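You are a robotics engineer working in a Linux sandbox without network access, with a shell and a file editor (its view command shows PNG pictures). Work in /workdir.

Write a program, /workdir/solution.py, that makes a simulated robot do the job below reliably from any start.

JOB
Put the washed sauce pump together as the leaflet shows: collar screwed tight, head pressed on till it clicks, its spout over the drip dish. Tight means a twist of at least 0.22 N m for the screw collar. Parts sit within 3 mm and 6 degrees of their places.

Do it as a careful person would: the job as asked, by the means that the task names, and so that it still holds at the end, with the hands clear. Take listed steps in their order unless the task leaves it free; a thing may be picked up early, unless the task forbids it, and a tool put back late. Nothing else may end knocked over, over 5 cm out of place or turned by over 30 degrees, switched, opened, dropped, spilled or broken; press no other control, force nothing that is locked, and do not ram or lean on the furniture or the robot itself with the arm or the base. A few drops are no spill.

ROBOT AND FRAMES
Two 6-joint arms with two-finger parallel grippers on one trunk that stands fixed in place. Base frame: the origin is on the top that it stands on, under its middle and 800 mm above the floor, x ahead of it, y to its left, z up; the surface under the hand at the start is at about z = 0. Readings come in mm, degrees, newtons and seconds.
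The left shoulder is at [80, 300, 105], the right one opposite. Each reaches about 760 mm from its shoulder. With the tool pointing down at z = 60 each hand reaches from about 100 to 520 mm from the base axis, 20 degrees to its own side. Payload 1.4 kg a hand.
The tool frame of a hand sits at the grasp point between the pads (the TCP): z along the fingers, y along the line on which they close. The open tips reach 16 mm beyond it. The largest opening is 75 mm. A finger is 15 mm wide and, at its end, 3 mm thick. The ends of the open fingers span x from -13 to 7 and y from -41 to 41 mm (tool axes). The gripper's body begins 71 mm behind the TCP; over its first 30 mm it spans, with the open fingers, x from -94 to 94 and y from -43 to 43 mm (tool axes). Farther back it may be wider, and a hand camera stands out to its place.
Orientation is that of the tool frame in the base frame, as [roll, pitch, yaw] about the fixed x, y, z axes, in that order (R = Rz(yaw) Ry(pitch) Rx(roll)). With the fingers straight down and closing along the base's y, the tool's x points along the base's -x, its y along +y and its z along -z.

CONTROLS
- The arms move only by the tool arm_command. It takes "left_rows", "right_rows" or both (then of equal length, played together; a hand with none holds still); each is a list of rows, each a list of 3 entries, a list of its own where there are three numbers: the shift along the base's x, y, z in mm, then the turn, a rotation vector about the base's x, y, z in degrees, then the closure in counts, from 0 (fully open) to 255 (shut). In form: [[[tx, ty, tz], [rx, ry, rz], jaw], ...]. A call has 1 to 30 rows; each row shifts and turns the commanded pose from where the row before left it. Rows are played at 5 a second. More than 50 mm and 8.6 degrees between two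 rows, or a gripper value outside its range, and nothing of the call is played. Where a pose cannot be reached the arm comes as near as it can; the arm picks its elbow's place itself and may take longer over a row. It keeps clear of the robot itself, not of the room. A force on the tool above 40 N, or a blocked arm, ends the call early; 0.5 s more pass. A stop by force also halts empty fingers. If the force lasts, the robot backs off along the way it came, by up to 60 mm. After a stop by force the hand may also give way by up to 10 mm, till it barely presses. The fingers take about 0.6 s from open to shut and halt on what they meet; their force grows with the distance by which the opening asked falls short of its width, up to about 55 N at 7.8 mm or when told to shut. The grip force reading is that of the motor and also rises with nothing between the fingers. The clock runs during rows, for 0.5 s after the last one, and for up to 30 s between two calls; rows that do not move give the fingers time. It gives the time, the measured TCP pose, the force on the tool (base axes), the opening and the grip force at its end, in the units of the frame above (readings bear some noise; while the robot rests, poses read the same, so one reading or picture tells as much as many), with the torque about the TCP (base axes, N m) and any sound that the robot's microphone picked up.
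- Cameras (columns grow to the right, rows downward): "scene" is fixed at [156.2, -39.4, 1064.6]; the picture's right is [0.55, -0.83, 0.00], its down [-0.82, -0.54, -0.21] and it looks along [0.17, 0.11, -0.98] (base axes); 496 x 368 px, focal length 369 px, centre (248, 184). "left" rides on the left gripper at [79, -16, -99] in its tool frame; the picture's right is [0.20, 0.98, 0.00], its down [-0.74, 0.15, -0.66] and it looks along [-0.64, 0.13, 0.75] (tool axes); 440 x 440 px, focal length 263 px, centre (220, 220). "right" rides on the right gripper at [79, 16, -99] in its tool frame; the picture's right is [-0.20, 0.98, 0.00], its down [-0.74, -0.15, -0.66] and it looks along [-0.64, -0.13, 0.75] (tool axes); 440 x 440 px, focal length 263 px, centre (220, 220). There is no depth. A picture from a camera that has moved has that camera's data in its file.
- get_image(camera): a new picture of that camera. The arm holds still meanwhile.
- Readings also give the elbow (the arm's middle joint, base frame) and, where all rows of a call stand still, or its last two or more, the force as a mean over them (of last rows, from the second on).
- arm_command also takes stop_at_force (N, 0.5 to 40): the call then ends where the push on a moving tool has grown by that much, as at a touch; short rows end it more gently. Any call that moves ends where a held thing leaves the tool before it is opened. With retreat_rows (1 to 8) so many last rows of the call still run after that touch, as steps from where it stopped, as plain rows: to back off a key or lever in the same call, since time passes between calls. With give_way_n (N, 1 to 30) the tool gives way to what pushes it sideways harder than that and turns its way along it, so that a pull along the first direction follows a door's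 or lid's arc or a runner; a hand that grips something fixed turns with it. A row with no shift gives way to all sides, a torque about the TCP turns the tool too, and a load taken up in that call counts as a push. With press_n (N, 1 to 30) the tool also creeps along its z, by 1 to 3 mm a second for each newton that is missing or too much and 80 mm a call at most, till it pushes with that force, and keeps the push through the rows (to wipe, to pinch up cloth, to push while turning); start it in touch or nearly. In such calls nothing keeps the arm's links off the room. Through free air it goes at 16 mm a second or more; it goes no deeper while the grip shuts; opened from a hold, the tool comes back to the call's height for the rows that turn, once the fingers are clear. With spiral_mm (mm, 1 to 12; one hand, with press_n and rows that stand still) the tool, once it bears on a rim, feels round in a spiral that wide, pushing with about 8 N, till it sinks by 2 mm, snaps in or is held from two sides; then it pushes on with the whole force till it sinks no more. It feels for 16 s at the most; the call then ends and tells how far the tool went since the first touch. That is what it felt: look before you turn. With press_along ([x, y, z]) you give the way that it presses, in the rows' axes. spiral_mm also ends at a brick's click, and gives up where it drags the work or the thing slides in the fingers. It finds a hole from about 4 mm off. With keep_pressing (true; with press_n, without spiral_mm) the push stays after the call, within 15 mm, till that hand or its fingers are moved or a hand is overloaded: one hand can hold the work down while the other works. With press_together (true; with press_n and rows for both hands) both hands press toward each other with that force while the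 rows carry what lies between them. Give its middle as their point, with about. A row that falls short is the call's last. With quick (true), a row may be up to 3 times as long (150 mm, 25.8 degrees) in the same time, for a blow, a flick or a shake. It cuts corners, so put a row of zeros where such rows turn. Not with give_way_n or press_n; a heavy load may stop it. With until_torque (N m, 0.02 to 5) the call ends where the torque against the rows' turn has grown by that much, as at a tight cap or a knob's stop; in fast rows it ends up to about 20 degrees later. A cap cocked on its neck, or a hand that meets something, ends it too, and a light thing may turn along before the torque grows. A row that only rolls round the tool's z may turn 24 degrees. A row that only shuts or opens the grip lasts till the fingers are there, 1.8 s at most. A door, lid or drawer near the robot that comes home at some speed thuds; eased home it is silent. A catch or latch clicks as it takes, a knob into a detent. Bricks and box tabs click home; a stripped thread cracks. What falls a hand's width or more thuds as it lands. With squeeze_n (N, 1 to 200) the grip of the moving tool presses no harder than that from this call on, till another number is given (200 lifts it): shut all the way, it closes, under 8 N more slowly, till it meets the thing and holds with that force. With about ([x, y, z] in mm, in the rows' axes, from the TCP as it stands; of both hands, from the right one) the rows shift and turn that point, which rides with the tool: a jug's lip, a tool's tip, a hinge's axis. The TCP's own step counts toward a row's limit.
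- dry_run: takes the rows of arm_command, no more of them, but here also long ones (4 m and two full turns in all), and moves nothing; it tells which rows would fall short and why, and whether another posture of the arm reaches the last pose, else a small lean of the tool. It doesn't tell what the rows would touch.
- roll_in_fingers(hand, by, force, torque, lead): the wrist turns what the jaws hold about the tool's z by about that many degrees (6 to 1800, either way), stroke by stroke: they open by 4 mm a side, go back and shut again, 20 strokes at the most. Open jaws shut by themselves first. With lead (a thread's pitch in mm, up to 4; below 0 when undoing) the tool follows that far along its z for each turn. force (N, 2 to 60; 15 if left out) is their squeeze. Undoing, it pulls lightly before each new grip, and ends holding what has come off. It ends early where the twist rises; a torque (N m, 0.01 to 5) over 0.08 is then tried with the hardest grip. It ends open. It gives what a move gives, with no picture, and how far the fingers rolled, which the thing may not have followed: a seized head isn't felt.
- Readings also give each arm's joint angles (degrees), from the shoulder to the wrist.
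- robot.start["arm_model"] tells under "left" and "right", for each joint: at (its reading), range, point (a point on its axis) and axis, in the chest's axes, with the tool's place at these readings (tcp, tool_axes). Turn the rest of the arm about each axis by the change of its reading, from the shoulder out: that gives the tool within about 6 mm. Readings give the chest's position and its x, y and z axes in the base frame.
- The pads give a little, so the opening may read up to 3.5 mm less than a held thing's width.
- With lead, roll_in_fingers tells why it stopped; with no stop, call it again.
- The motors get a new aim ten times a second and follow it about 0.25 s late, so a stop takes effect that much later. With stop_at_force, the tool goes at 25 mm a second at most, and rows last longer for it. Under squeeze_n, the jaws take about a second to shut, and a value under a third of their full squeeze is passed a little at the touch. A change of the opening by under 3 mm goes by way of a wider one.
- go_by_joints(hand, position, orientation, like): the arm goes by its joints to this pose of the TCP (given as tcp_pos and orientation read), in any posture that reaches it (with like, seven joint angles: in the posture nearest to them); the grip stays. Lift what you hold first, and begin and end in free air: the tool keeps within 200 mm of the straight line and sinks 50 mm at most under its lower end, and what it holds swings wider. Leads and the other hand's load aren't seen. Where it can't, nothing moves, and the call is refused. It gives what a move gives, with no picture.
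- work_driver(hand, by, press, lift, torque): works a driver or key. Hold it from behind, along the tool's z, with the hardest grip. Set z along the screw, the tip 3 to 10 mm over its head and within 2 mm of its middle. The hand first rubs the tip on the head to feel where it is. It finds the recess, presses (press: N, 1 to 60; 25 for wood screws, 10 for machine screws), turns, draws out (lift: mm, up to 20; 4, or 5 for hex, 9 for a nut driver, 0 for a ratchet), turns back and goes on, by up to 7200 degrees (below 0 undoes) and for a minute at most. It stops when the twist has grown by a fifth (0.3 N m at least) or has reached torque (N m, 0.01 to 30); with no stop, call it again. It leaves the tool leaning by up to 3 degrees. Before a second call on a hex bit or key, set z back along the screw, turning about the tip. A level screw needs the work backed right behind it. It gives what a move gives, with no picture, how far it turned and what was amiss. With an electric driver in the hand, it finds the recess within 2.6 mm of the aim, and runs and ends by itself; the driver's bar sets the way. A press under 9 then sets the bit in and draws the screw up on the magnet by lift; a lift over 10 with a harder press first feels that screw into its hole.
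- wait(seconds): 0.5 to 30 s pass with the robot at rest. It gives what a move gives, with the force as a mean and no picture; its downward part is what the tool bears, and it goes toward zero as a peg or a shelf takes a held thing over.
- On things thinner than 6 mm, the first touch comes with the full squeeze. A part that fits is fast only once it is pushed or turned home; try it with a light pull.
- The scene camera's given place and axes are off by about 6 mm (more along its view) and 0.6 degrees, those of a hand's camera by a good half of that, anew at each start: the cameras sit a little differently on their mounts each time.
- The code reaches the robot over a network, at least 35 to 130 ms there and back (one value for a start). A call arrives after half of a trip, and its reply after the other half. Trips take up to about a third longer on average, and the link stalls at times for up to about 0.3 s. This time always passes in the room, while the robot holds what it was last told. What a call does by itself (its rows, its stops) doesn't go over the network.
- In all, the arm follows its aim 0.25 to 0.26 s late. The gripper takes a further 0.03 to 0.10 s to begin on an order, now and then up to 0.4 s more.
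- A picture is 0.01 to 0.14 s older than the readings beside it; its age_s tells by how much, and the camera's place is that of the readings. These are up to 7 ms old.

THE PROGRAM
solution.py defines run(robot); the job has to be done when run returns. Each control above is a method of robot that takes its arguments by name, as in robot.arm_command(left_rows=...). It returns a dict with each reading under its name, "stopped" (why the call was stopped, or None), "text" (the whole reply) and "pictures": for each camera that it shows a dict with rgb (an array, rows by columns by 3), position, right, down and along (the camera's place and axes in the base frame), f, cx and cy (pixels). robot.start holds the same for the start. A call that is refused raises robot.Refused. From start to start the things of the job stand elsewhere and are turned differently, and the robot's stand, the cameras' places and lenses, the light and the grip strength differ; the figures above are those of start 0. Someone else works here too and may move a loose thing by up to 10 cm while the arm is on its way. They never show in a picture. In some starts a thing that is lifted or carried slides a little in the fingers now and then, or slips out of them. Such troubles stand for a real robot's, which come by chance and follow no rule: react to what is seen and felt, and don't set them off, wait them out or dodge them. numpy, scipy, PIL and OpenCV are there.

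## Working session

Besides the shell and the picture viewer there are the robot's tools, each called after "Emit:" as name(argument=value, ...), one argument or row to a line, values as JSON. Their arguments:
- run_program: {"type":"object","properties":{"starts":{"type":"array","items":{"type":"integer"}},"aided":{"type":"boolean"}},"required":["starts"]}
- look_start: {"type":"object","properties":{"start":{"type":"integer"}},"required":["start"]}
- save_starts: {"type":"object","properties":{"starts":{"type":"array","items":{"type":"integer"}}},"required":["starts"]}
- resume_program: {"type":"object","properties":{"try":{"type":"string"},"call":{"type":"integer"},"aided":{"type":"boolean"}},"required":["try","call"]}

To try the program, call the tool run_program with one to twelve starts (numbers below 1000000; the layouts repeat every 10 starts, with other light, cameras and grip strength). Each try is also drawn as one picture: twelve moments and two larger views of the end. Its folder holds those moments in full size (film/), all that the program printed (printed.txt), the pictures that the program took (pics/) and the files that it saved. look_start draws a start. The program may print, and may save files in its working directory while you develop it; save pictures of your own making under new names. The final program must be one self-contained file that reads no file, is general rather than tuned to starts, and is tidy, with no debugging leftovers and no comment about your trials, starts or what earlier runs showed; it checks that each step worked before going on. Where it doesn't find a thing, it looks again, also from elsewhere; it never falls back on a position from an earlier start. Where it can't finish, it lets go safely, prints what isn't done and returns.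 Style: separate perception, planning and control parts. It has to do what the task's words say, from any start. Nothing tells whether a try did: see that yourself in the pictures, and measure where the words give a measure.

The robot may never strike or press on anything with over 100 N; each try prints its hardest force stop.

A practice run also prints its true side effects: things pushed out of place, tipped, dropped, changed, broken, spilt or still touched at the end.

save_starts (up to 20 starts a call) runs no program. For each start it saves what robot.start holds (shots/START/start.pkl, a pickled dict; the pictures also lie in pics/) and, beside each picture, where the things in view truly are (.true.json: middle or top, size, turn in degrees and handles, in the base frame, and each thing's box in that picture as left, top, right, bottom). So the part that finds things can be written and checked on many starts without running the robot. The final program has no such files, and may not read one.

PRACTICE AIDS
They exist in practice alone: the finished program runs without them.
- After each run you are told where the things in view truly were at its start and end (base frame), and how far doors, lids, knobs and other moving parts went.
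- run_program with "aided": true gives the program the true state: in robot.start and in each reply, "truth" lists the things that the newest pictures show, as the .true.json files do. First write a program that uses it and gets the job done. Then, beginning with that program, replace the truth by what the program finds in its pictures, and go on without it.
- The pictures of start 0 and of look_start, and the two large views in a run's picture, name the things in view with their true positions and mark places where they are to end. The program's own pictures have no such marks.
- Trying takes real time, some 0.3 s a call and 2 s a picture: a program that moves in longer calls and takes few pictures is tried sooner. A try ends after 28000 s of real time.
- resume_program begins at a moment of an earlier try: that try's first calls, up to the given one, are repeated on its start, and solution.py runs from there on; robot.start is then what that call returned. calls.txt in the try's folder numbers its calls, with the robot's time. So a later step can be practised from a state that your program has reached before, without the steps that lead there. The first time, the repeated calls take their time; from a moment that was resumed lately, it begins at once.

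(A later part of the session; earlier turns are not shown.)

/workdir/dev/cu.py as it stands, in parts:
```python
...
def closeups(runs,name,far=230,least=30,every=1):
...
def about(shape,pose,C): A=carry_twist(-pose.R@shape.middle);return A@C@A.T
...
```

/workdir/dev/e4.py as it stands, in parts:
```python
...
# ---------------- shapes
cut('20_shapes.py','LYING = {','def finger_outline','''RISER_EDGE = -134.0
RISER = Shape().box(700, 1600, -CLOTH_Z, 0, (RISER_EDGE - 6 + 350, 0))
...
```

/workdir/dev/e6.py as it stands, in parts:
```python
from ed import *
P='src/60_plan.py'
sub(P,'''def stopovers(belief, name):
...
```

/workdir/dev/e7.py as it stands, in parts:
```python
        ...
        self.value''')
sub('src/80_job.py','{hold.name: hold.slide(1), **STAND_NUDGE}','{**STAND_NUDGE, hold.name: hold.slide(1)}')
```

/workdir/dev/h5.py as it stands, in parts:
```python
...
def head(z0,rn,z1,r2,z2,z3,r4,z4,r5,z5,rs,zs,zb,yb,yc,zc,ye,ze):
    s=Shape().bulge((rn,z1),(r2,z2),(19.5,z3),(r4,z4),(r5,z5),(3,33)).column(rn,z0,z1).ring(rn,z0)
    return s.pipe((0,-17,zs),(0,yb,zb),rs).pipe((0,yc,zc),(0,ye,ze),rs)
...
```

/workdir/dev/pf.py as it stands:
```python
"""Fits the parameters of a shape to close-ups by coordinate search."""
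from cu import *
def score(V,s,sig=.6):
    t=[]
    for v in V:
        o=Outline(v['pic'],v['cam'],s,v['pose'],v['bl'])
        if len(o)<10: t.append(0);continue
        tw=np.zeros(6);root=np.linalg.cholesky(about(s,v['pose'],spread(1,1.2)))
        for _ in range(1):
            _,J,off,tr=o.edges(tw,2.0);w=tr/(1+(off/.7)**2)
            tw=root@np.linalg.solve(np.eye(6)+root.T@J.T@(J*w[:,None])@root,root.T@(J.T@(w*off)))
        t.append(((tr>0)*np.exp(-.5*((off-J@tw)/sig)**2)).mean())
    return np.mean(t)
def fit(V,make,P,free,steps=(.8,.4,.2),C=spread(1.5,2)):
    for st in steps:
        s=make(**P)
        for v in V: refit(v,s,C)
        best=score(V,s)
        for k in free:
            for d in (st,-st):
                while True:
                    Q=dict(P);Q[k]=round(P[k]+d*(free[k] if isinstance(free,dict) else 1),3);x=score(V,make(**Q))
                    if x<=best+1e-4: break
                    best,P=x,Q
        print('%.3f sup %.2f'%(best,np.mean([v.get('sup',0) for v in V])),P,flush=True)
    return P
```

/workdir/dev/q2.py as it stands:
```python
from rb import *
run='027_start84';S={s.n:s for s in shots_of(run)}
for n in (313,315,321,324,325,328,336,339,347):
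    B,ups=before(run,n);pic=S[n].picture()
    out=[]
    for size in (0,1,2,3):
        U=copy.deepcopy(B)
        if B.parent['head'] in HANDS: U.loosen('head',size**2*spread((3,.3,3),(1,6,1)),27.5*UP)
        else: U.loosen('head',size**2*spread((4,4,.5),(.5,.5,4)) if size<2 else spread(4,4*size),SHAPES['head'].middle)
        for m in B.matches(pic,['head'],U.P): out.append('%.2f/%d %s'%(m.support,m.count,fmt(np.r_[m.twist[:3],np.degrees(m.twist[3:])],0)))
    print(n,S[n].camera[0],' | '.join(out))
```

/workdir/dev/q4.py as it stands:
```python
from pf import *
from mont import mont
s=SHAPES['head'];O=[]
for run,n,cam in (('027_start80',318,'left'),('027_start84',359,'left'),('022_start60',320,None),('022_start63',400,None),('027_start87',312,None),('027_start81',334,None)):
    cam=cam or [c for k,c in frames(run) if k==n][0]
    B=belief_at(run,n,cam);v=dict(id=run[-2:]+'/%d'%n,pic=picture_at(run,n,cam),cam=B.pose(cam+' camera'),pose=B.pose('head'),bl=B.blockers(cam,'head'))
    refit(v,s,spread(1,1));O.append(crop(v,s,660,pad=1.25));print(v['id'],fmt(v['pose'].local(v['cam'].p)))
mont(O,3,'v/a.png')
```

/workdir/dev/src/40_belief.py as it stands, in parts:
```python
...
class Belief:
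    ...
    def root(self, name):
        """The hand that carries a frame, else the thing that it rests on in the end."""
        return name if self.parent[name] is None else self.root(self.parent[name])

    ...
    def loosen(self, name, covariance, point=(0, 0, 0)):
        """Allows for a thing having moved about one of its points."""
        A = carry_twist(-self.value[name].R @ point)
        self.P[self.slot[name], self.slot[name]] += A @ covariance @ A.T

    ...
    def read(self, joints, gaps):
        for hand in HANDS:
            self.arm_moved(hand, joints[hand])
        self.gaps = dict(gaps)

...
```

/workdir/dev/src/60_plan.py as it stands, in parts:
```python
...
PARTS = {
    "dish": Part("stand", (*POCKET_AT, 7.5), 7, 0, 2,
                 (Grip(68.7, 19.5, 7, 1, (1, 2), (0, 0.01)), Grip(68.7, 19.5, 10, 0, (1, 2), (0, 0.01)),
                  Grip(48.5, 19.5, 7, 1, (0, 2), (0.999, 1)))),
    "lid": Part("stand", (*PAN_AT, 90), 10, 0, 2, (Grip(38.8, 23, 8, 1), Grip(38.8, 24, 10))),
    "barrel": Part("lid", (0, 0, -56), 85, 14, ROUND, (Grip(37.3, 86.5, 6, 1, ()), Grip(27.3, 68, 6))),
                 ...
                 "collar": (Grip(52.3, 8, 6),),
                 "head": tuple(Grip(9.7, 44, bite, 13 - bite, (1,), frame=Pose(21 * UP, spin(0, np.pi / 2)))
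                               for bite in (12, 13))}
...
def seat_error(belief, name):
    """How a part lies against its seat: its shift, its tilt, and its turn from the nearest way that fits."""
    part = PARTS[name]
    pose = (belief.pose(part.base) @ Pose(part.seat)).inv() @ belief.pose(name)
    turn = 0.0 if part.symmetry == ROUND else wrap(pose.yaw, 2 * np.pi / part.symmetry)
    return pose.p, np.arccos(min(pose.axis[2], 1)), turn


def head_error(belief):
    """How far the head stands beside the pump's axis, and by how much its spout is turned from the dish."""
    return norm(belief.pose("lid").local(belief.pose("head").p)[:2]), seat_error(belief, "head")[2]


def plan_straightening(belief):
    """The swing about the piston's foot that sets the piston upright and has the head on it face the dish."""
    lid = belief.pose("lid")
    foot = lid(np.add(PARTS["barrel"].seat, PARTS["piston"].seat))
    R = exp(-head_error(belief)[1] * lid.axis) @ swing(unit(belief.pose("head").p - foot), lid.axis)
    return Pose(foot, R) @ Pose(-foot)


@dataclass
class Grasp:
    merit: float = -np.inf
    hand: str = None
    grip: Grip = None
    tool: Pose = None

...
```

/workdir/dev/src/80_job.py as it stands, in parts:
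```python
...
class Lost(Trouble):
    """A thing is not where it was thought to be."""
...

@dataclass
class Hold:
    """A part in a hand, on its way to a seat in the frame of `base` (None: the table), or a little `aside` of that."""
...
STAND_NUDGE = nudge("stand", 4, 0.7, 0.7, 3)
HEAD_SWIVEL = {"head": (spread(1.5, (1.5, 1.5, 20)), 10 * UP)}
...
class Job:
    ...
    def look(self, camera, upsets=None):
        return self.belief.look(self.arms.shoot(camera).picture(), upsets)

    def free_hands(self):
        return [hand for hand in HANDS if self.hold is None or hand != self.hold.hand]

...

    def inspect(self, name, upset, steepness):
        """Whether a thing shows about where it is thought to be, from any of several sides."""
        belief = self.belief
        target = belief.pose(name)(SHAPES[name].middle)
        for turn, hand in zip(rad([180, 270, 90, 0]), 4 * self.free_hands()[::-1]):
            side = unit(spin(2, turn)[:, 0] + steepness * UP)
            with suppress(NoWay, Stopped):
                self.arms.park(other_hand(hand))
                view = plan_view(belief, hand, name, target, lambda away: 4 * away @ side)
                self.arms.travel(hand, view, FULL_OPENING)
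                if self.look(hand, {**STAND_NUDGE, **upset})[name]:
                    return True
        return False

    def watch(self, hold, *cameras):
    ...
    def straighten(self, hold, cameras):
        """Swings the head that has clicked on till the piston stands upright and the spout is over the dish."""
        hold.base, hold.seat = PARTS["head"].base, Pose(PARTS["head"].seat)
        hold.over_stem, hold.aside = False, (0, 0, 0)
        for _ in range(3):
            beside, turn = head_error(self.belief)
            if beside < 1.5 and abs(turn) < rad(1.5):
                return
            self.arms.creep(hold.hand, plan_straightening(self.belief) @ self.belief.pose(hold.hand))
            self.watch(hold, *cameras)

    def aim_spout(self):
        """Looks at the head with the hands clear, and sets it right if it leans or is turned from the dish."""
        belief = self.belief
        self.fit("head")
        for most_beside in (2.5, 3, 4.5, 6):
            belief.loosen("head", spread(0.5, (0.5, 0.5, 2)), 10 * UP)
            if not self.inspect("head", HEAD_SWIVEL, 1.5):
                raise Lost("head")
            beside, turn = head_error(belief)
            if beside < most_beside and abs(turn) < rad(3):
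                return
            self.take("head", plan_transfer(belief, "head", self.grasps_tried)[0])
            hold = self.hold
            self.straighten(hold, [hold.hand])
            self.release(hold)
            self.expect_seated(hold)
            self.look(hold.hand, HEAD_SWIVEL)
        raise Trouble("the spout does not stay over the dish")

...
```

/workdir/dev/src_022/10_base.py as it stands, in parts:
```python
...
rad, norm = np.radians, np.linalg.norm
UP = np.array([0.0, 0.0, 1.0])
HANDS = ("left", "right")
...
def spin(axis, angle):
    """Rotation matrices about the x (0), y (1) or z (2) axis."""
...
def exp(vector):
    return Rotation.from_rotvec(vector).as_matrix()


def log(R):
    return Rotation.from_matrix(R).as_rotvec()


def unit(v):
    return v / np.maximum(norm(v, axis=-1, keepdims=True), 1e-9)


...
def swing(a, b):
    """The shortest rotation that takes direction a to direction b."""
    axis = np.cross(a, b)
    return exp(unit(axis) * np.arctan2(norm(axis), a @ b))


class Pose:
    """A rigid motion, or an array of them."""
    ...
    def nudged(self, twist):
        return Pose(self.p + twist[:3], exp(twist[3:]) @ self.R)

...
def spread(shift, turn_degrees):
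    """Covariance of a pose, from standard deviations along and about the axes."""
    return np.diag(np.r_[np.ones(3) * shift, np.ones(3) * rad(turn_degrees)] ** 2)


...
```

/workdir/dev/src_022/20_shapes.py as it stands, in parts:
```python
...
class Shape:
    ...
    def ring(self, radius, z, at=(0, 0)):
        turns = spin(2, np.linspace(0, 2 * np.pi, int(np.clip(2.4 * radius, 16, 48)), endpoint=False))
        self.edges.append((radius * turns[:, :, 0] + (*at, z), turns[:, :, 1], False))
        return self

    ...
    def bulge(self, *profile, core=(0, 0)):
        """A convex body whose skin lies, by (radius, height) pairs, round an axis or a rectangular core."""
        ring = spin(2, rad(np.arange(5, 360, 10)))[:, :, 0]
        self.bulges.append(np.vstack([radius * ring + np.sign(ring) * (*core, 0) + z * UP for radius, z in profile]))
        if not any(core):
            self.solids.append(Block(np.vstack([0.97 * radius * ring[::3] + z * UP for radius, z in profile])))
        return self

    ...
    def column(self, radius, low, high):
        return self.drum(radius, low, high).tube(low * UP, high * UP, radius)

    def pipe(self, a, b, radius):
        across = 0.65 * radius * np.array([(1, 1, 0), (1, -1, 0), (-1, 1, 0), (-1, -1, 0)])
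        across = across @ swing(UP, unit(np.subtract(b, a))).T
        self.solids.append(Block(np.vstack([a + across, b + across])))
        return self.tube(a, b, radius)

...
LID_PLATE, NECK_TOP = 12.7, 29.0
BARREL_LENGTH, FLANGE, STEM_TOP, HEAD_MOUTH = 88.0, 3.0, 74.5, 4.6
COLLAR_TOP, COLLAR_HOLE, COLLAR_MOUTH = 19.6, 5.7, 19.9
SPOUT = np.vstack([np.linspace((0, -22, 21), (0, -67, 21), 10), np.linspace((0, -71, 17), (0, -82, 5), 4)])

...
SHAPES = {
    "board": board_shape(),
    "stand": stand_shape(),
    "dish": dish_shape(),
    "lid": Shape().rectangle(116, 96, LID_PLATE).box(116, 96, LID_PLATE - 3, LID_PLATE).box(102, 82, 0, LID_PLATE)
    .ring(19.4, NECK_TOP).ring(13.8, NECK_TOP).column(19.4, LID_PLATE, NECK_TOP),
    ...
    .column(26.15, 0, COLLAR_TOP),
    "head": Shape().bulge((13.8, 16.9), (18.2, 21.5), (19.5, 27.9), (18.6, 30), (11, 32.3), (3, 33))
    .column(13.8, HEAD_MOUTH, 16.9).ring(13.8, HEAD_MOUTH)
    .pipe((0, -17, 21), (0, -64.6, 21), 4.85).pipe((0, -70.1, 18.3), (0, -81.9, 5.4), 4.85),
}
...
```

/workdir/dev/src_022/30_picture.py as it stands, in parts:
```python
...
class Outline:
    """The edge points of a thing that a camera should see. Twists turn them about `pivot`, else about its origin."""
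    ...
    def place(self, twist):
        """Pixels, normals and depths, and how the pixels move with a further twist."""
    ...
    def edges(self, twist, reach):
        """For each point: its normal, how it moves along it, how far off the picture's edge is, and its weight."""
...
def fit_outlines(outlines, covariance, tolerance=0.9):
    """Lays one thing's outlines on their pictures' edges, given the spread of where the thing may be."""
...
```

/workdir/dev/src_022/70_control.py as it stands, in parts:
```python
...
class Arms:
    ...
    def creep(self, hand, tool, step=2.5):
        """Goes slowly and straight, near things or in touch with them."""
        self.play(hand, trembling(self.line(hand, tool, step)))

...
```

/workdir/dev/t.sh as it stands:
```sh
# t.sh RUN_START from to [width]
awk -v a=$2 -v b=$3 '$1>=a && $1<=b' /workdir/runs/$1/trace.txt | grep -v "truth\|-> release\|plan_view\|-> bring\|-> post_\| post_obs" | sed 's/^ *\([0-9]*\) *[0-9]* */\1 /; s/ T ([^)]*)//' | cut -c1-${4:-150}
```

```bash
cd /workdir/dev; cat > h6.py <<'E'
exec(open('h5.py').read().split('def ev')[0].replace('k<4','k<5'))
P.update(eval(sys.argv[1]));poses=[p[0] for p in pairs]
def relock(s):
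    r=[]
    for i,(_,R,vs) in enumerate(pairs):
        for C in (spread(2,3),spread(1,1.5)):
            O=[Outline(p,c,s,poses[i],b) for p,c,b in vs];m=fit_outlines([o for o in O if len(o)],about(s,poses[i],C));poses[i]=poses[i].nudged(m.twist)
        r.append(m.support)
    return np.mean(r)
def sc(s):
    t=[]
    for pose,(_,R,vs) in zip(poses,pairs):
        O=[o for o in (Outline(p,c,s,pose,b) for p,c,b in vs) if len(o)];root=np.linalg.cholesky(about(s,pose,spread(1,1.2)))
        _,J,off,tr=map(np.concatenate,zip(*(o.edges(np.zeros(6),2.5) for o in O)));tw=np.zeros(6)
        for _ in range(3):
            w=tr/(1+((off-J@tw)/.8)**2);tw=root@np.linalg.solve(np.eye(6)+root.T@J.T@(J*w[:,None])@root,root.T@(J.T@(w*off)))
        t.append(((tr>0)*np.exp(-.5*((off-J@tw)/.7)**2)).mean())
    return np.mean(t)
moves=[{k:1} for k in P if k!='yb']+[dict(yb=1,yc=1,ye=1),dict(zs=1,zb=1,zc=1,ze=1),dict(zb=1,zc=1,ze=1),dict(zc=1,ze=1)]
for st in (.8,.5,.5,.3,.3,.2):
    sup=relock(head(**P));best=sc(head(**P))
    for mv in moves:
        for d in (st,-st):
            while True:
                Q=P|{k:round(P[k]+d,2) for k in mv};x=sc(head(**Q))
                if x<=best+3e-4: break
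                best,P=x,Q
    print('%.3f %.3f'%(sup,best),P,flush=True)
print(relock(head(**P)))
E
(python3 h6.py "dict(yb=-67.6,yc=-73.1,ye=-84.9,rs=4.6)" > /tmp/h3b.txt &) ; time python3 h6.py "dict(yb=-66.4,yc=-71.9,ye=-83.7)"; sleep 5; cat /tmp/h3b.txt
```

```text
55
0.665 0.607 {'z0': 4.6, 'rn': 13.8, 'z1': 16.9, 'r2': 18.2, 'z2': 20.7, 'z3': 27.1, 'r4': 17.8, 'z4': 30, 'r5': 11, 'z5': 32.3, 'rs': 4.85, 'zs': 21, 'zb': 21, 'yb': -66.4, 'yc': -71.9, 'zc': 18.3, 'ye': -84.5, 'ze': 5.4}
0.678 0.620 {'z0': 4.6, 'rn': 13.3, 'z1': 16.4, 'r2': 18.2, 'z2': 20.7, 'z3': 27.1, 'r4': 17.8, 'z4': 30, 'r5': 11, 'z5': 32.3, 'rs': 4.85, 'zs': 21, 'zb': 21, 'yb': -66.4, 'yc': -71.9, 'zc': 18.3, 'ye': -84.0, 'ze': 5.9}
0.701 0.628 {'z0': 4.6, 'rn': 13.3, 'z1': 16.4, 'r2': 18.2, 'z2': 20.7, 'z3': 27.1, 'r4': 17.8, 'z4': 30, 'r5': 11, 'z5': 32.3, 'rs': 4.85, 'zs': 21, 'zb': 20.5, 'yb': -66.4, 'yc': -71.9, 'zc': 17.8, 'ye': -84.0, 'ze': 5.4}
0.707 0.640 {'z0': 4.6, 'rn': 13.3, 'z1': 16.4, 'r2': 18.2, 'z2': 20.7, 'z3': 27.1, 'r4': 17.8, 'z4': 30, 'r5': 11, 'z5': 32.3, 'rs': 4.85, 'zs': 21, 'zb': 20.2, 'yb': -66.4, 'yc': -71.9, 'zc': 17.5, 'ye': -83.7, 'ze': 5.1}
0.715 0.642 {'z0': 4.6, 'rn': 13.3, 'z1': 16.4, 'r2': 18.2, 'z2': 20.7, 'z3': 27.1, 'r4': 17.8, 'z4': 30, 'r5': 11, 'z5': 32.3, 'rs': 4.85, 'zs': 21, 'zb': 19.9, 'yb': -66.4, 'yc': -71.9, 'zc': 17.2, 'ye': -83.7, 'ze': 4.8}
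0.718 0.651 {'z0': 4.6, 'rn': 13.3, 'z1': 16.4, 'r2': 18.0, 'z2': 20.7, 'z3': 27.1, 'r4': 17.8, 'z4': 30, 'r5': 11, 'z5': 32.3, 'rs': 4.65, 'zs': 20.8, 'zb': 19.7, 'yb': -66.4, 'yc': -72.1, 'zc': 17.0, 'ye': -83.7, 'ze': 4.8}
0.7208543650260425
55
0.668 0.615 {'z0': 4.6, 'rn': 13.8, 'z1': 16.9, 'r2': 19.0, 'z2': 22.3, 'z3': 27.9, 'r4': 17.0, 'z4': 30, 'r5': 11, 'z5': 32.3, 'rs': 4.6, 'zs': 21, 'zb': 21, 'yb': -67.6, 'yc': -73.1, 'zc': 18.3, 'ye': -84.9, 'ze': 5.4}
0.682 0.617 {'z0': 4.6, 'rn': 13.8, 'z1': 16.9, 'r2': 19.0, 'z2': 22.3, 'z3': 28.4, 'r4': 17.0, 'z4': 30, 'r5': 10.5, 'z5': 32.3, 'rs': 4.6, 'zs': 21, 'zb': 21, 'yb': -67.6, 'yc': -73.1, 'zc': 17.8, 'ye': -84.9, 'ze': 5.4}
0.682 0.619 {'z0': 4.6, 'rn': 13.8, 'z1': 16.9, 'r2': 19.0, 'z2': 22.3, 'z3': 28.4, 'r4': 17.0, 'z4': 30, 'r5': 10.5, 'z5': 32.3, 'rs': 4.6, 'zs': 21, 'zb': 21, 'yb': -67.6, 'yc': -73.1, 'zc': 17.8, 'ye': -84.9, 'ze': 5.4}
0.682 0.626 {'z0': 4.9, 'rn': 13.8, 'z1': 16.9, 'r2': 19.0, 'z2': 22.6, 'z3': 28.4, 'r4': 17.0, 'z4': 30, 'r5': 11.1, 'z5': 32.3, 'rs': 4.6, 'zs': 21, 'zb': 21, 'yb': -67.6, 'yc': -73.1, 'zc': 17.8, 'ye': -84.6, 'ze': 5.7}
0.690 0.638 {'z0': 4.9, 'rn': 13.5, 'z1': 16.9, 'r2': 19.0, 'z2': 22.6, 'z3': 28.4, 'r4': 17.6, 'z4': 30, 'r5': 11.4, 'z5': 32.3, 'rs': 4.6, 'zs': 21.3, 'zb': 21, 'yb': -67.3, 'yc': -72.8, 'zc': 18.1, 'ye': -84.3, 'ze': 6.0}
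0.703 0.645 {'z0': 4.9, 'rn': 13.5, 'z1': 16.9, 'r2': 19.0, 'z2': 22.4, 'z3': 28.4, 'r4': 17.6, 'z4': 30, 'r5': 11.4, 'z5': 32.3, 'rs': 4.8, 'zs': 21.3, 'zb': 21.2, 'yb': -67.1, 'yc': -72.4, 'zc': 18.3, 'ye': -84.1, 'ze': 6.4}
0.7158640937089691
real	1m51.163s
user	1m47.988s
sys	0m0.835s
```

```bash
cd /workdir/dev; python3 - <<'E'
s=open('h6.py').read()
s=s.replace("P.update(eval(sys.argv[1]));","""for v in closeups(['027_start%d'%s for s in range(80,90)],'head',200,85,1):
    if v['B'].parent['head'] not in HANDS and v['B'].seen.get('head') and np.random.default_rng(len(pairs)+hash(v['id'])%1).random()<2 and int(v['id'][3:])%2: pairs.append((v['pose'],None,[(v['pic'],v['cam'],v['bl'])]))
print(len(pairs))
P.update(eval(sys.argv[1]));""")
s=s.replace("dict(zc=1,ze=1)]","dict(zc=1,ze=1),dict(r2=1,z2=1),dict(r4=1,z4=-1),dict(z2=1,z3=1,z4=1,z5=1),dict(z0=1,z1=1),dict(yc=1,zc=1)]").replace("(.8,.5,.5,.3,.3,.2)","(.5,.3,.3,.2,.2,.15,.15)").replace('3e-4','2e-4')
open('h7.py','w').write(s)
E
(python3 h7.py "{'z0': 4.9, 'rn': 13.5, 'z1': 16.9, 'r2': 19.0, 'z2': 22.4, 'z3': 28.4, 'r4': 17.6, 'z4': 30, 'r5': 11.4, 'z5': 32.3, 'rs': 4.8, 'zs': 21.3, 'zb': 20.6, 'yb': -67.1, 'yc': -72.4, 'zc': 17.7, 'ye': -84.1, 'ze': 5.8}" > /tmp/h3b.txt &) ; time python3 h7.py "{'z0': 4.6, 'rn': 13.3, 'z1': 16.4, 'r2': 18.0, 'z2': 20.7, 'z3': 27.1, 'r4': 17.8, 'z4': 30, 'r5': 11, 'z5': 32.3, 'rs': 4.65, 'zs': 20.8, 'zb': 19.7, 'yb': -66.4, 'yc': -72.1, 'zc': 17.0, 'ye': -83.7, 'ze': 4.8}" | tail -4; sleep 15; tail -3 /tmp/h3b.txt
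```

```text
0.751 0.683 {'z0': 4.8, 'rn': 13.5, 'z1': 16.6, 'r2': 17.7, 'z2': 21.2, 'z3': 28.3, 'r4': 18.0, 'z4': 30, 'r5': 11.3, 'z5': 32.3, 'rs': 4.65, 'zs': 20.8, 'zb': 19.7, 'yb': -66.4, 'yc': -72.7, 'zc': 16.7, 'ye': -83.5, 'ze': 4.8}
0.754 0.686 {'z0': 4.8, 'rn': 13.5, 'z1': 16.6, 'r2': 17.85, 'z2': 21.35, 'z3': 28.45, 'r4': 18.0, 'z4': 30.15, 'r5': 11.3, 'z5': 32.45, 'rs': 4.65, 'zs': 20.95, 'zb': 19.55, 'yb': -66.4, 'yc': -72.7, 'zc': 16.55, 'ye': -83.5, 'ze': 4.65}
0.758 0.689 {'z0': 4.8, 'rn': 13.35, 'z1': 16.6, 'r2': 17.7, 'z2': 21.35, 'z3': 28.45, 'r4': 18.0, 'z4': 30.15, 'r5': 11.45, 'z5': 32.45, 'rs': 4.65, 'zs': 20.95, 'zb': 19.55, 'yb': -66.25, 'yc': -72.55, 'zc': 16.55, 'ye': -83.35, 'ze': 4.65}
0.7581623471768502
0.755 0.684 {'z0': 4.9, 'rn': 13.5, 'z1': 16.9, 'r2': 18.35, 'z2': 22.55, 'z3': 29.4, 'r4': 17.6, 'z4': 30, 'r5': 12.2, 'z5': 32.3, 'rs': 4.8, 'zs': 21.15, 'zb': 20.4, 'yb': -67.1, 'yc': -72.4, 'zc': 17.7, 'ye': -83.4, 'ze': 5.8}
0.753 0.685 {'z0': 4.9, 'rn': 13.5, 'z1': 16.75, 'r2': 18.35, 'z2': 22.55, 'z3': 29.25, 'r4': 17.6, 'z4': 30, 'r5': 12.2, 'z5': 32.3, 'rs': 4.8, 'zs': 21.15, 'zb': 20.25, 'yb': -67.1, 'yc': -72.4, 'zc': 17.4, 'ye': -83.4, 'ze': 5.65}
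0.7565794505972057
real	3m19.456s
user	3m14.151s
sys	0m1.466s
```

```bash
cd /workdir/dev; python3 - <<'E'
def sub(p,a,b):
    p='src/'+p;s=open(p).read();assert s.count(a)==1,(p,a,s.count(a));open(p,'w').write(s.replace(a,b))
sub('20_shapes.py','''.bulge((13.8, 16.9), (18.2, 21.5), (19.5, 27.9), (18.6, 30), (11, 32.3), (3, 33))
    .column(13.8, HEAD_MOUTH, 16.9).ring(13.8, HEAD_MOUTH)
    .pipe((0, -17, 21), (0, -64.6, 21), 4.85).pipe((0, -70.1, 18.3), (0, -81.9, 5.4), 4.85),''',
'''.bulge((13.4, 16.7), (17.9, 21.6), (19.5, 28.5), (17.9, 30.1), (11.6, 32.4), (3, 33))
    .column(13.4, HEAD_MOUTH, 16.7).ring(13.4, HEAD_MOUTH)
    .pipe((0, -17, 21), (0, -66.4, 19.7), 4.7).pipe((0, -72.5, 16.8), (0, -83.4, 4.9), 4.7),''')
sub('20_shapes.py','74.5, 4.6','74.5, 4.8')
sub('20_shapes.py','np.linspace((0, -22, 21), (0, -67, 21), 10), np.linspace((0, -71, 17), (0, -82, 5), 4)','np.linspace((0, -22, 21), (0, -68, 20), 10), np.linspace((0, -72, 17), (0, -83, 5), 4)')
sub('60_plan.py','frame=Pose(21 * UP, spin(0, np.pi / 2))','frame=Pose(20.3 * UP, spin(0, np.pi / 2))')
E
python3 q2.py; python3 q4.py
```

```text
313 l 0.37/116 (1 -2 -1 -0 -0 0) | 0.52/116 (0 -3 -1 -0 -0 8) | 0.84/116 (1 -2 -1 1 -5 -4) | 0.84/116 (1 -2 -1 1 -5 -4)
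315 l 0.33/113 (0 -2 -2 -0 0 -0) | 0.40/113 (-1 -5 -0 -0 0 -5) | 0.70/113 (1 -2 -2 -1 -5 -3) | 0.64/113 (1 -2 -2 -1 -5 -3)
321 l 0.25/106 (-0 -1 -2 -1 -0 -0) | 0.67/106 (2 2 -2 4 -4 -0) | 0.69/106 (2 1 -2 3 -5 -1) | 0.71/106 (2 1 -2 3 -5 -2)
324 l 0.48/106 (-0 -0 -0 0 1 0) | 0.60/106 (-2 2 0 1 2 -1) | 0.65/106 (-4 4 1 1 3 -1) | 0.68/106 (-5 4 1 1 3 -1)
325 r 0.41/70 (1 -0 0 -1 0 -1) | 0.61/70 (-3 4 1 0 1 2) | 0.81/70 (-4 4 1 -1 3 -5) | 0.77/70 (-4 4 1 -1 4 -6)
328 r 0.44/62 (0 -0 0 -0 -0 -1) | 0.58/62 (-3 4 1 1 2 2) | 0.77/62 (-3 3 1 -1 3 -5) | 0.77/62 (-3 3 1 -1 4 -5)
336 r 0.46/65 (1 -0 0 -0 -0 -1) | 0.57/65 (-3 4 1 1 2 2) | 0.80/65 (-3 3 1 -1 3 -5) | 0.85/65 (-4 3 1 -1 4 -5)
339 r 0.33/64 (0 -0 0 -0 -0 -0) | 0.55/64 (-3 4 2 3 2 -0) | 0.73/64 (-4 3 1 -1 3 -5) | 0.78/64 (-4 3 1 -1 4 -5)
347 r 0.43/65 (0 -0 0 -0 -0 -1) | 0.57/65 (-2 3 1 0 1 1) | 0.82/65 (-3 2 1 -0 3 -4) | 0.83/65 (-3 2 1 -0 4 -4)
80/318 (-70.3 -109.1 26.2)
84/359 (95.5 -87.6 46.3)
60/320 (-70.0 -115.2 30.8)
63/400 (-75.7 -92.1 60.8)
87/312 (73.3 -153.7 64.2)
81/334 (-100.9 -142.7 68.7)
```

View /workdir/dev/v/a.png

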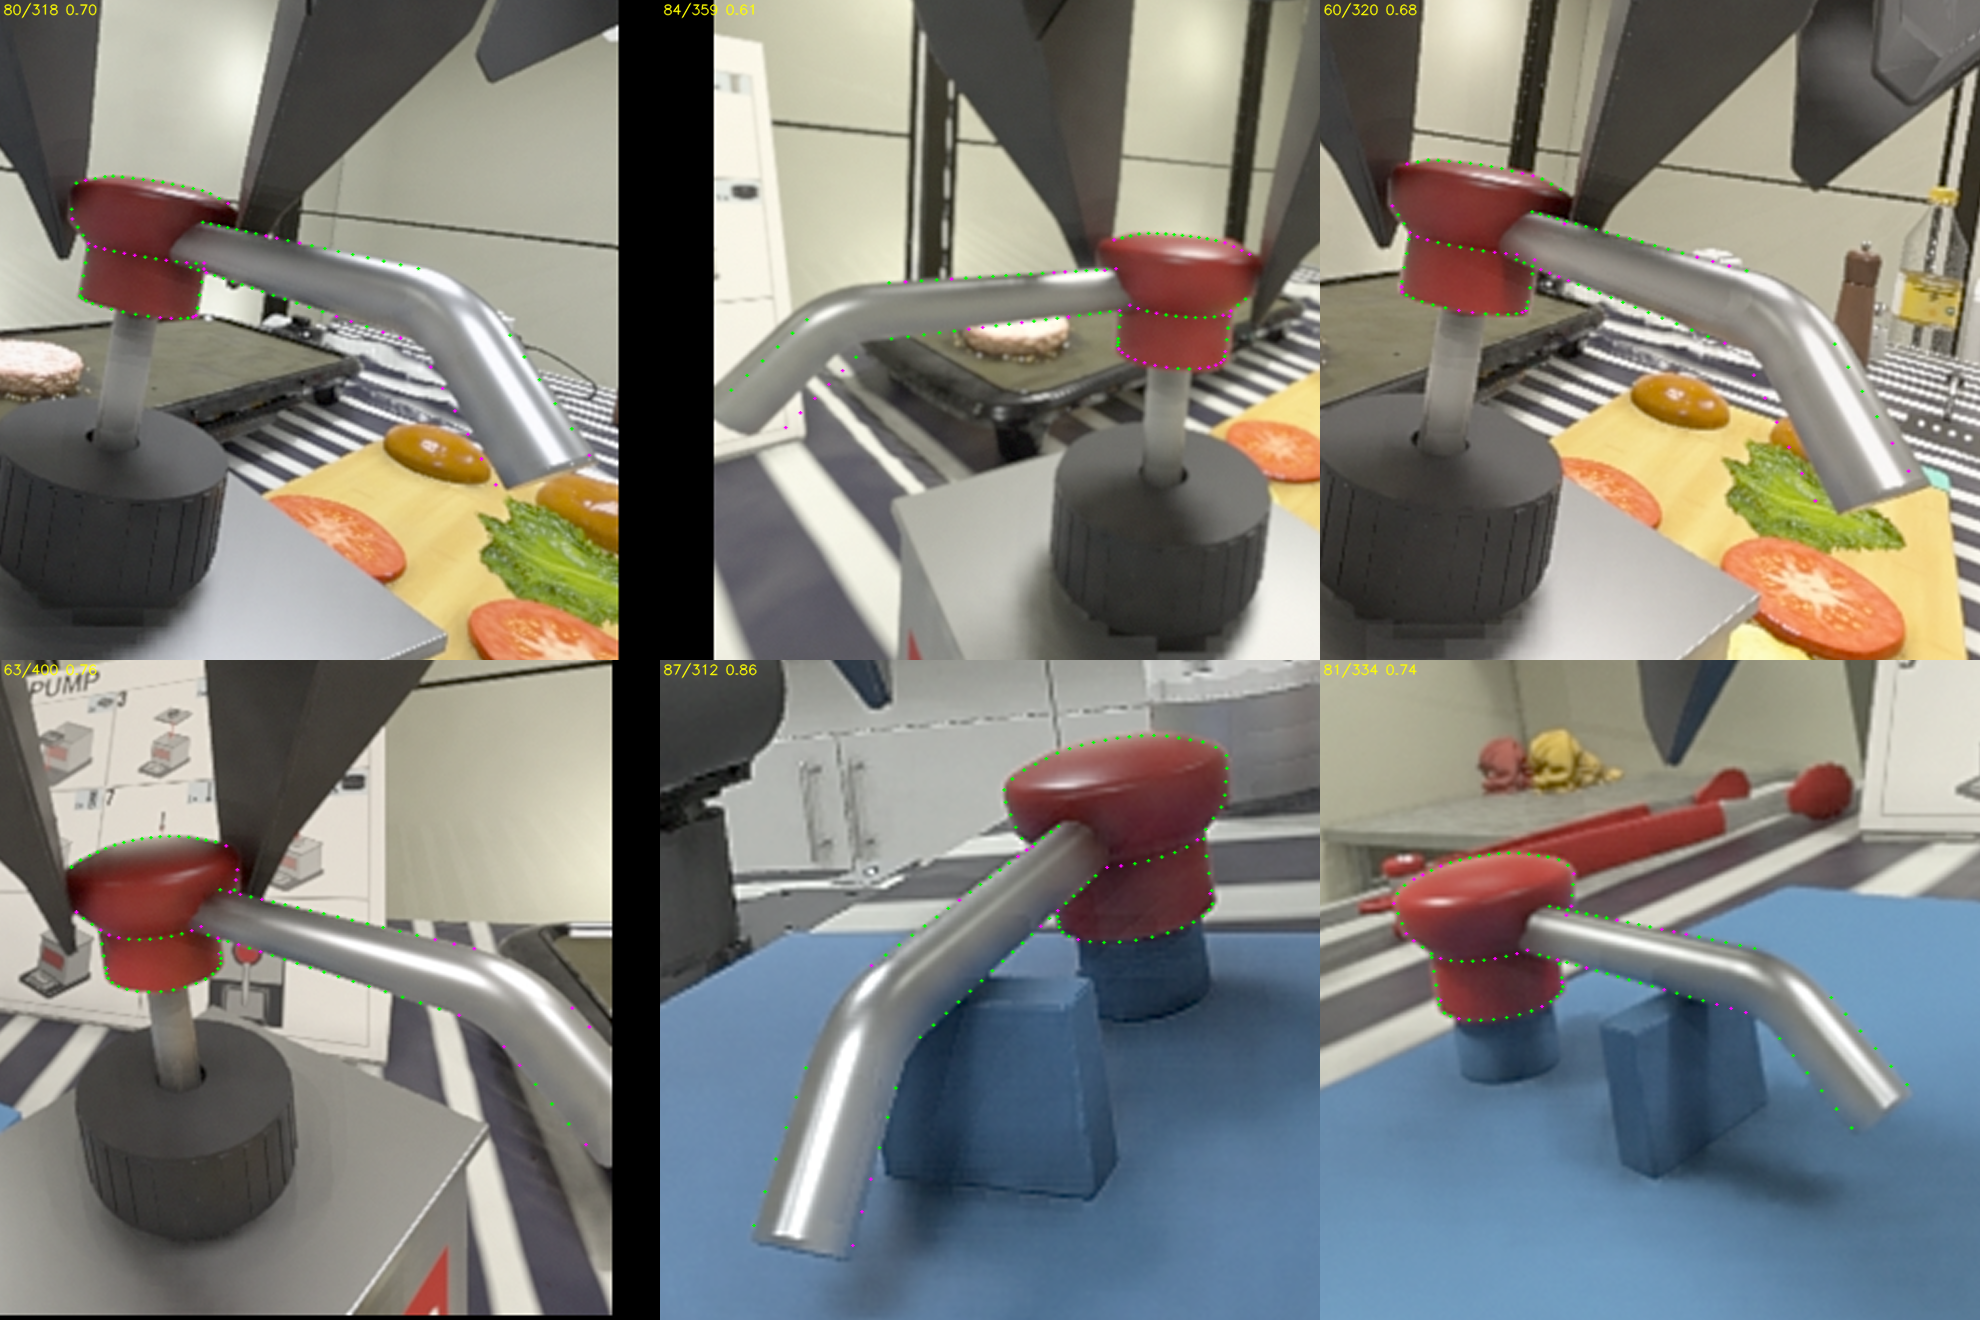

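```bash
cd /workdir/dev; for s in 80 82 84 86 88; do echo == $s; grep " align head" -A40 ../runs/027_start$s/trace.txt | awk '/-> press_head/{print;exit} {print}' | grep -v "look\|bear\|enter" | tail -11 | sed 's/  */ /g; s/ T ([^)]*)//; s/) ([^)]*) F/) F/; s/gap [0-9.]* [0-9.]*//' | cut -c1-110; done
```

```text
== 80
309 673 . l 11 at (338.7 -151.2 248.1) lag (-0.8 0.2 0.4) F (2.5 -3.0 3.3)  
309 673 -> align None head@(-0.1 -0.8 20.4)(0.1 0.0)-0 
309 673 sink head@(-0.1 -0.8 20.4)(0.1 0.0)-0 5 9
310 676 . l 11 at (340.4 -151.8 236.0) lag (1.0 -1.0 3.4) F (-0.6 0.6 -0.4)  
310 676 -> sink True head@(0.9 1.3 8.4)(0.5 -0.5)-0 
310 676 press_head head@(0.9 1.3 8.4)(0.5 -0.5)-0 [left,right]
311 679 . l 11 at (337.6 -149.0 231.6) lag (8.6 -13.7 39.6) F (0.4 0.5 4.6)  
312 682 . l 11 at (337.8 -147.2 225.4) lag (18.0 -31.9 69.0) F (0.5 -0.1 8.6)  
313 684 . l 10 at (338.3 -146.9 221.7) lag (28.3 -51.2 94.8) F (0.0 -1.1 14.4)  snap
314 688 . l 17 at (340.7 -150.2 227.9) lag (2.3 -3.3 6.4) F (0.2 -2.7 2.1)  
316 688 -> press_head None head@(-0.1 1.2 0.5)(-0.2 0.5)0 
== 82
345 745 . r 11 at (356.5 -149.1 249.2) lag (0.6 0.3 0.4) F (-0.7 -0.2 -2.3)  
345 745 -> align None head@(-0.5 0.3 20.4)(0.1 -0.2)-0 
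345 745 sink head@(-0.5 0.3 20.4)(0.1 -0.2)-0 5 9
346 748 . r 11 at (356.9 -150.3 237.6) lag (1.0 -1.7 3.8) F (-0.3 2.2 1.5)  
346 748 -> sink True head@(0.1 2.0 8.9)(0.6 0.8)-0 
346 748 press_head head@(0.1 2.0 8.9)(0.6 0.8)-0 [right,left]
347 751 . r 10 at (356.4 -146.4 234.7) lag (6.1 -4.5 13.5) F (0.3 -0.8 3.9)  
348 753 . r 10 at (355.0 -146.4 231.4) lag (16.3 -3.9 29.8) F (-0.5 -1.2 7.0)  
349 756 . r 10 at (352.1 -147.1 226.0) lag (29.4 -2.7 44.7) F (1.7 -1.5 12.5)  snap
350 759 . r 12 at (355.0 -147.6 229.0) lag (2.8 -0.6 3.1) F (0.8 -1.5 -1.2)  
352 759 -> press_head None head@(0.4 -0.8 0.2)(-0.7 -0.6)-0 
== 84
352 731 -> align None head@(0.4 0.6 23.5)(0.5 0.2)0 
352 731 sink head@(0.4 0.6 23.5)(0.5 0.2)0 5 9
353 734 . l 12 at (303.6 -138.9 243.7) lag (-0.6 -1.3 6.6) F (-3.6 7.2 -5.5)  
354 736 . l 6 at (306.7 -139.6 240.6) lag (2.1 -2.7 5.1) F (0.7 -1.4 1.6)  
354 736 -> sink True head@(-3.0 2.0 8.6)(1.1 0.7)0 
354 736 press_head head@(-3.0 2.0 8.6)(1.1 0.7)0 [left,right]
355 738 . l 10 at (306.2 -139.8 237.1) lag (5.7 -7.8 21.6) F (1.6 -2.2 5.2)  
356 741 . l 10 at (306.0 -140.7 234.3) lag (10.0 -17.0 45.2) F (-0.2 1.6 6.6)  
357 744 . l 12 at (305.9 -137.4 227.0) lag (24.6 -41.9 77.1) F (-1.0 1.7 11.3)  snap
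358 747 . l 15 at (306.9 -140.3 231.9) lag (1.1 -2.9 5.0) F (0.7 -2.1 1.9)  
360 747 -> press_head None head@(-4.0 2.9 -0.5)(-0.0 0.2)0 
== 86
348 748 -> align None head@(-0.7 -0.2 20.1)(-0.1 0.0)0 
348 748 sink head@(-0.7 -0.2 20.1)(-0.1 0.0)0 5 9
349 750 . r 11 at (281.9 -132.1 238.3) lag (0.5 0.4 3.8) F (0.7 0.4 2.1)  
349 750 -> sink True head@(-0.6 0.8 9.0)(0.7 0.5)-0 
349 750 press_head head@(-0.6 0.8 9.0)(0.7 0.5)-0 [right,left]
350 753 . r 10 at (282.0 -132.4 236.6) lag (6.8 4.7 13.9) F (-0.4 0.1 3.2)  
351 756 . r 10 at (280.9 -133.4 232.6) lag (24.2 17.0 35.1) F (-0.2 0.7 7.8)  
352 758 . r 10 at (279.0 -134.7 225.0) lag (39.4 27.2 45.7) F (0.4 1.2 12.3)  snap
353 761 . r 13 at (282.2 -132.5 230.2) lag (3.2 2.1 5.3) F (-0.1 0.7 1.3)  
354 761 UPSET head (-1.6 -0.1 2.6) (1.5 -1.0 2.1)
355 761 -> press_head None head@(0.0 -0.3 0.5)(-0.6 0.3)-2 
== 88
348 811 . r 11 at (298.5 -131.5 252.3) lag (0.1 -0.5 0.2) F (-0.2 0.8 -0.6)  
348 811 -> align None head@(0.6 0.1 20.2)(0.0 -0.1)-0 
348 811 sink head@(0.6 0.1 20.2)(0.0 -0.1)-0 5 9
349 814 . r 11 at (300.0 -131.2 240.4) lag (1.7 -0.0 2.9) F (0.4 0.3 2.4)  
349 814 -> sink True head@(0.1 1.9 8.3)(0.7 0.1)0 
349 814 press_head head@(0.1 1.9 8.3)(0.7 0.1)0 [right,left]
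350 816 . r 10 at (299.4 -130.9 238.9) lag (3.2 1.8 7.0) F (0.8 0.4 2.8)  
351 819 . r 10 at (300.6 -131.4 235.8) lag (11.8 7.3 18.5) F (-0.4 0.3 8.7)  
352 822 . r 10 at (300.5 -132.1 231.3) lag (19.1 11.5 24.1) F (-0.2 0.6 10.9)  snap
353 824 . r 10 at (300.0 -130.0 232.0) lag (-0.3 2.0 0.6) F (-0.3 0.4 -0.2)  
355 824 -> press_head None head@(-0.9 0.7 0.2)(-1.0 -0.5)0 
```

```bash
cd /workdir/dev; python3 - <<'E'
def sub(p,a,b):
    p='src/'+p;s=open(p).read();assert s.count(a)==1,(p,a,s.count(a));open(p,'w').write(s.replace(a,b))
s=open('src/60_plan.py').read();i=s.index('def head_error');j=s.index('@dataclass\nclass Grasp')
open('src/60_plan.py','w').write(s[:i]+'''def plan_straightening(belief):
    """The swing about the piston's foot that has the spout face the dish and sets the piston upright.

    It goes only so far that the head, which may have clicked on aslant, stays about level.
    """
    lid, head = belief.pose("lid"), belief.pose("head")
    foot = lid(np.add(PARTS["barrel"].seat, PARTS["piston"].seat))
    upright = swing(unit(head.p - foot), lid.axis)
    slant = log(swing(lid.axis, upright @ head.axis))
    levelling = exp(-max(norm(slant) - rad(3), 0) * unit(slant))
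    return Pose(foot, exp(-seat_error(belief, "head")[2] * lid.axis) @ levelling @ upright) @ Pose(-foot)


'''+s[j:])
sub('80_job.py','''            beside, turn = head_error(self.belief)
            if beside < 1.5 and abs(turn) < rad(1.5):
                return
            self.arms.creep(hold.hand, plan_straightening(self.belief) @ self.belief.pose(hold.hand))
''','''            move = plan_straightening(self.belief)
            if norm(log(move.R)) < rad(1.7):
                return
            self.arms.creep(hold.hand, move @ self.belief.pose(hold.hand))
''')
sub('80_job.py','''        for most_beside in (2.5, 3, 4.5, 6):
            belief.loosen("head", spread(0.5, (0.5, 0.5, 2)), 10 * UP)
            if not self.inspect("head", HEAD_SWIVEL, 1.5):
                raise Lost("head")
            beside, turn = head_error(belief)
            if beside < most_beside and abs(turn) < rad(3):
                return
''','''        for good_enough in rad([2.8, 3.2, 3.8, 4.5]):
            belief.loosen("head", spread(0.5, (1, 1, 2)), 10 * UP)
            if not self.inspect("head", HEAD_SWIVEL, 1.0, 2):
                raise Lost("head")
            if norm(log(plan_straightening(belief).R)) < good_enough:
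                return
''')
sub('80_job.py','''    def inspect(self, name, upset, steepness):
        """Whether a thing shows about where it is thought to be, from any of several sides."""
        belief = self.belief
        target = belief.pose(name)(SHAPES[name].middle)
        for turn, hand in zip(rad([180, 270, 90, 0]), 4 * self.free_hands()[::-1]):
''','''    def inspect(self, name, upset, steepness, views=1):
        """Looks at a thing from several sides, till so many views show it near its place. Tells whether any does."""
        belief, shown = self.belief, 0
        target = belief.pose(name)(SHAPES[name].middle)
        for turn, hand in zip(rad([200, 110, 270, 160]), 4 * self.free_hands()[::-1]):
''')
sub('80_job.py','''                if self.look(hand, {**STAND_NUDGE, **upset})[name]:
                    return True
        return False
''','''                shown += bool(self.look(hand, {**STAND_NUDGE, **upset})[name])
            if shown == views:
                break
        return shown > 0
''')
E
grep -n "^def unit" -A4 src/10_base.py; for s in 82 84 86 87 89; do echo == $s; grep " insert collar" -A70 ../runs/027_start$s/trace.txt | awk '/-> enter/{print;exit} {print}' | grep -v "bring\|post_obs\| \. \|plan_view\| enter\|  sink\|  align" | sed 's/  */ /g; s/boar:[^ ]* //; s/dish:[^ ]* //; s/head:[^ ]* //' | cut -c1-140; grep " insert collar" -B9 ../runs/027_start$s/trace.txt | head -0;  grep "truth \(piston\|lid\)" ../runs/027_start$s/trace.txt | awk '$1>230' | head -2 | cut -c10-; done
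```

```text
52:def unit(v):
53-    return v / np.maximum(norm(v, axis=-1, keepdims=True), 1e-9)
54-
55-
56-def skew(v):
== 82
232 498 insert collar
235 508 look r lid:0.80/122 barr:0.93/60 coll:0.81/74
236 508 look l lid:0.82/101 barr:0.98/61 coll:0.72/47
238 511 look r stan:0.68/19 lid:0.80/130 barr:0.93/60 pist:NO coll:0.91/74
239 511 look l lid:0.83/101 barr:0.84/61 coll:0.84/45
241 517 -> align None collar@(0.7 -0.3 45.5)(0.0 0.0)0 
242 520 -> sink True collar@(0.5 -0.7 30.6)(0.1 0.1)-0 
  truth lid [365.0, -147.0, 153.0] -128.0 3 belief off (-5.2 1.0 1.2) rel (0.9 32.5 91.4)(-0.1 0.0)180
  truth piston [366.0, -149.0, 180.0] -11.0 3 belief off (-5.8 0.9 1.5) rel (0.0 -0.0 60.6)(-0.0 0.2)-0
== 84
206 431 insert collar
209 439 look r lid:0.70/111 barr:0.74/61 coll:0.91/75
210 439 look l stan:0.85/13 lid:NO barr:NO coll:0.64/44
212 442 look r lid:0.71/113 barr:0.70/61 pist:NO coll:0.85/74
213 442 UPSET stand (-0.8 1.2 0.0) (-0.0 0.2 0.2)
213 442 look l lid:0.71/105 barr:0.82/62 coll:0.68/44
216 451 -> align None collar@(-0.5 0.2 46.0)(-0.0 0.0)0 
219 457 -> sink False collar@(2.2 0.6 37.4)(1.4 -2.2)-0 
221 460 look r lid:0.65/113 barr:0.82/61 pist:NO coll:0.87/75
222 460 look l lid:0.70/105 barr:0.82/62 coll:NO
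224 463 look r lid:0.61/113 barr:0.87/60 pist:NO coll:0.91/75
225 463 look l lid:0.72/105 barr:0.84/61 coll:NO
227 469 -> align None collar@(0.8 0.2 45.6)(-0.1 0.2)0 
228 472 -> sink True collar@(-0.2 -0.6 30.3)(-0.1 0.1)-0 
  truth lid [311.0, -139.0, 153.0] 174.0 2 belief off (-5.6 -2.8 1.1) rel (-0.4 32.5 91.2)(-0.2 0.2)179
  truth piston [313.0, -140.0, 180.0] 83.0 2 belief off (-6.6 -2.7 0.8) rel (0.0 -0.1 59.7)(0.5 0.2)0
== 86
235 506 insert collar
238 516 UPSET collar (5.5 0.0 7.0) (0.3 0.9 -0.2)
238 516 look r stan:0.74/74 lid:0.71/117 barr:0.92/60 pist:NO coll:0.90/83~(5.3 -0.1 7.3 1.1)
239 516 look l stan:0.79/107 lid:0.55/143 barr:0.77/61 coll:NO
241 519 look r stan:0.77/69 lid:0.66/116 barr:0.92/60 coll:0.84/83
242 519 look l stan:0.75/110 lid:0.64/142 barr:0.72/61 coll:NO
244 525 -> align None collar@(0.1 0.3 46.0)(0.1 0.0)-0 
245 528 -> sink True collar@(0.3 -0.2 31.3)(-0.1 0.2)0 
  truth lid [283.0, -130.0, 154.0] -90.0 0 belief off (0.0 -1.7 -0.1) rel (-0.5 32.4 91.1)(-0.2 0.0)180
  truth piston [283.0, -129.0, 181.0] 56.0 0 belief off (0.2 -2.0 0.1) rel (-0.1 0.1 60.3)(-1.3 -0.4)0
== 87
222 470 insert collar
225 479 UPSET collar (0.2 0.0 0.2) (-0.0 3.5 0.0)
225 479 look r lid:0.78/112 barr:NO coll:0.96/73~(0.2 0.1 0.3 3.6)
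226 479 look l stan:0.69/107 lid:0.69/140 barr:NO coll:0.60/43
228 482 look r lid:0.79/112 barr:NO pist:NO coll:0.89/74
229 482 look l stan:0.66/102 lid:0.70/141 barr:NO pist:NO coll:0.66/44
231 488 -> align None collar@(-0.3 0.6 45.9)(0.1 0.2)-0 
232 491 -> sink True collar@(-0.6 -0.4 30.1)(0.0 0.1)-0 
  truth lid [358.0, -196.0, 153.0] -142.0 2 belief off (2.6 6.3 0.3) rel (0.4 32.1 91.1)(-0.2 0.1)-180
  truth piston [359.0, -198.0, 180.0] -50.0 2 belief off (1.5 6.0 0.4) rel (-0.1 -0.4 60.3)(1.7 -0.3)0
== 89
249 556 insert collar
250 561 !! NoWay the right camera has no view of that
251 561 look l lid:0.75/114 barr:NO coll:0.91/75
252 561 look s stan:0.75/79 lid:0.93/14 dish:0.56/81
254 564 look l stan:0.76/49 lid:0.77/125 barr:NO coll:0.92/75
255 564 look s stan:0.74/74 lid:0.92/12 dish:0.58/71
258 573 -> align None collar@(0.1 -1.2 45.6)(-0.1 0.1)0 
259 576 -> sink True collar@(0.3 -1.4 28.9)(0.2 -0.3)0 
  truth lid [263.0, -125.0, 154.0] -94.0 0 belief off (-6.7 -0.3 -0.4) rel (-0.3 32.4 90.8)(0.1 0.2)-179
  truth piston [263.0, -126.0, 181.0] 155.0 0 belief off (-7.6 -0.2 0.5) rel (1.1 -1.9 60.9)(-0.2 -1.5)60
```

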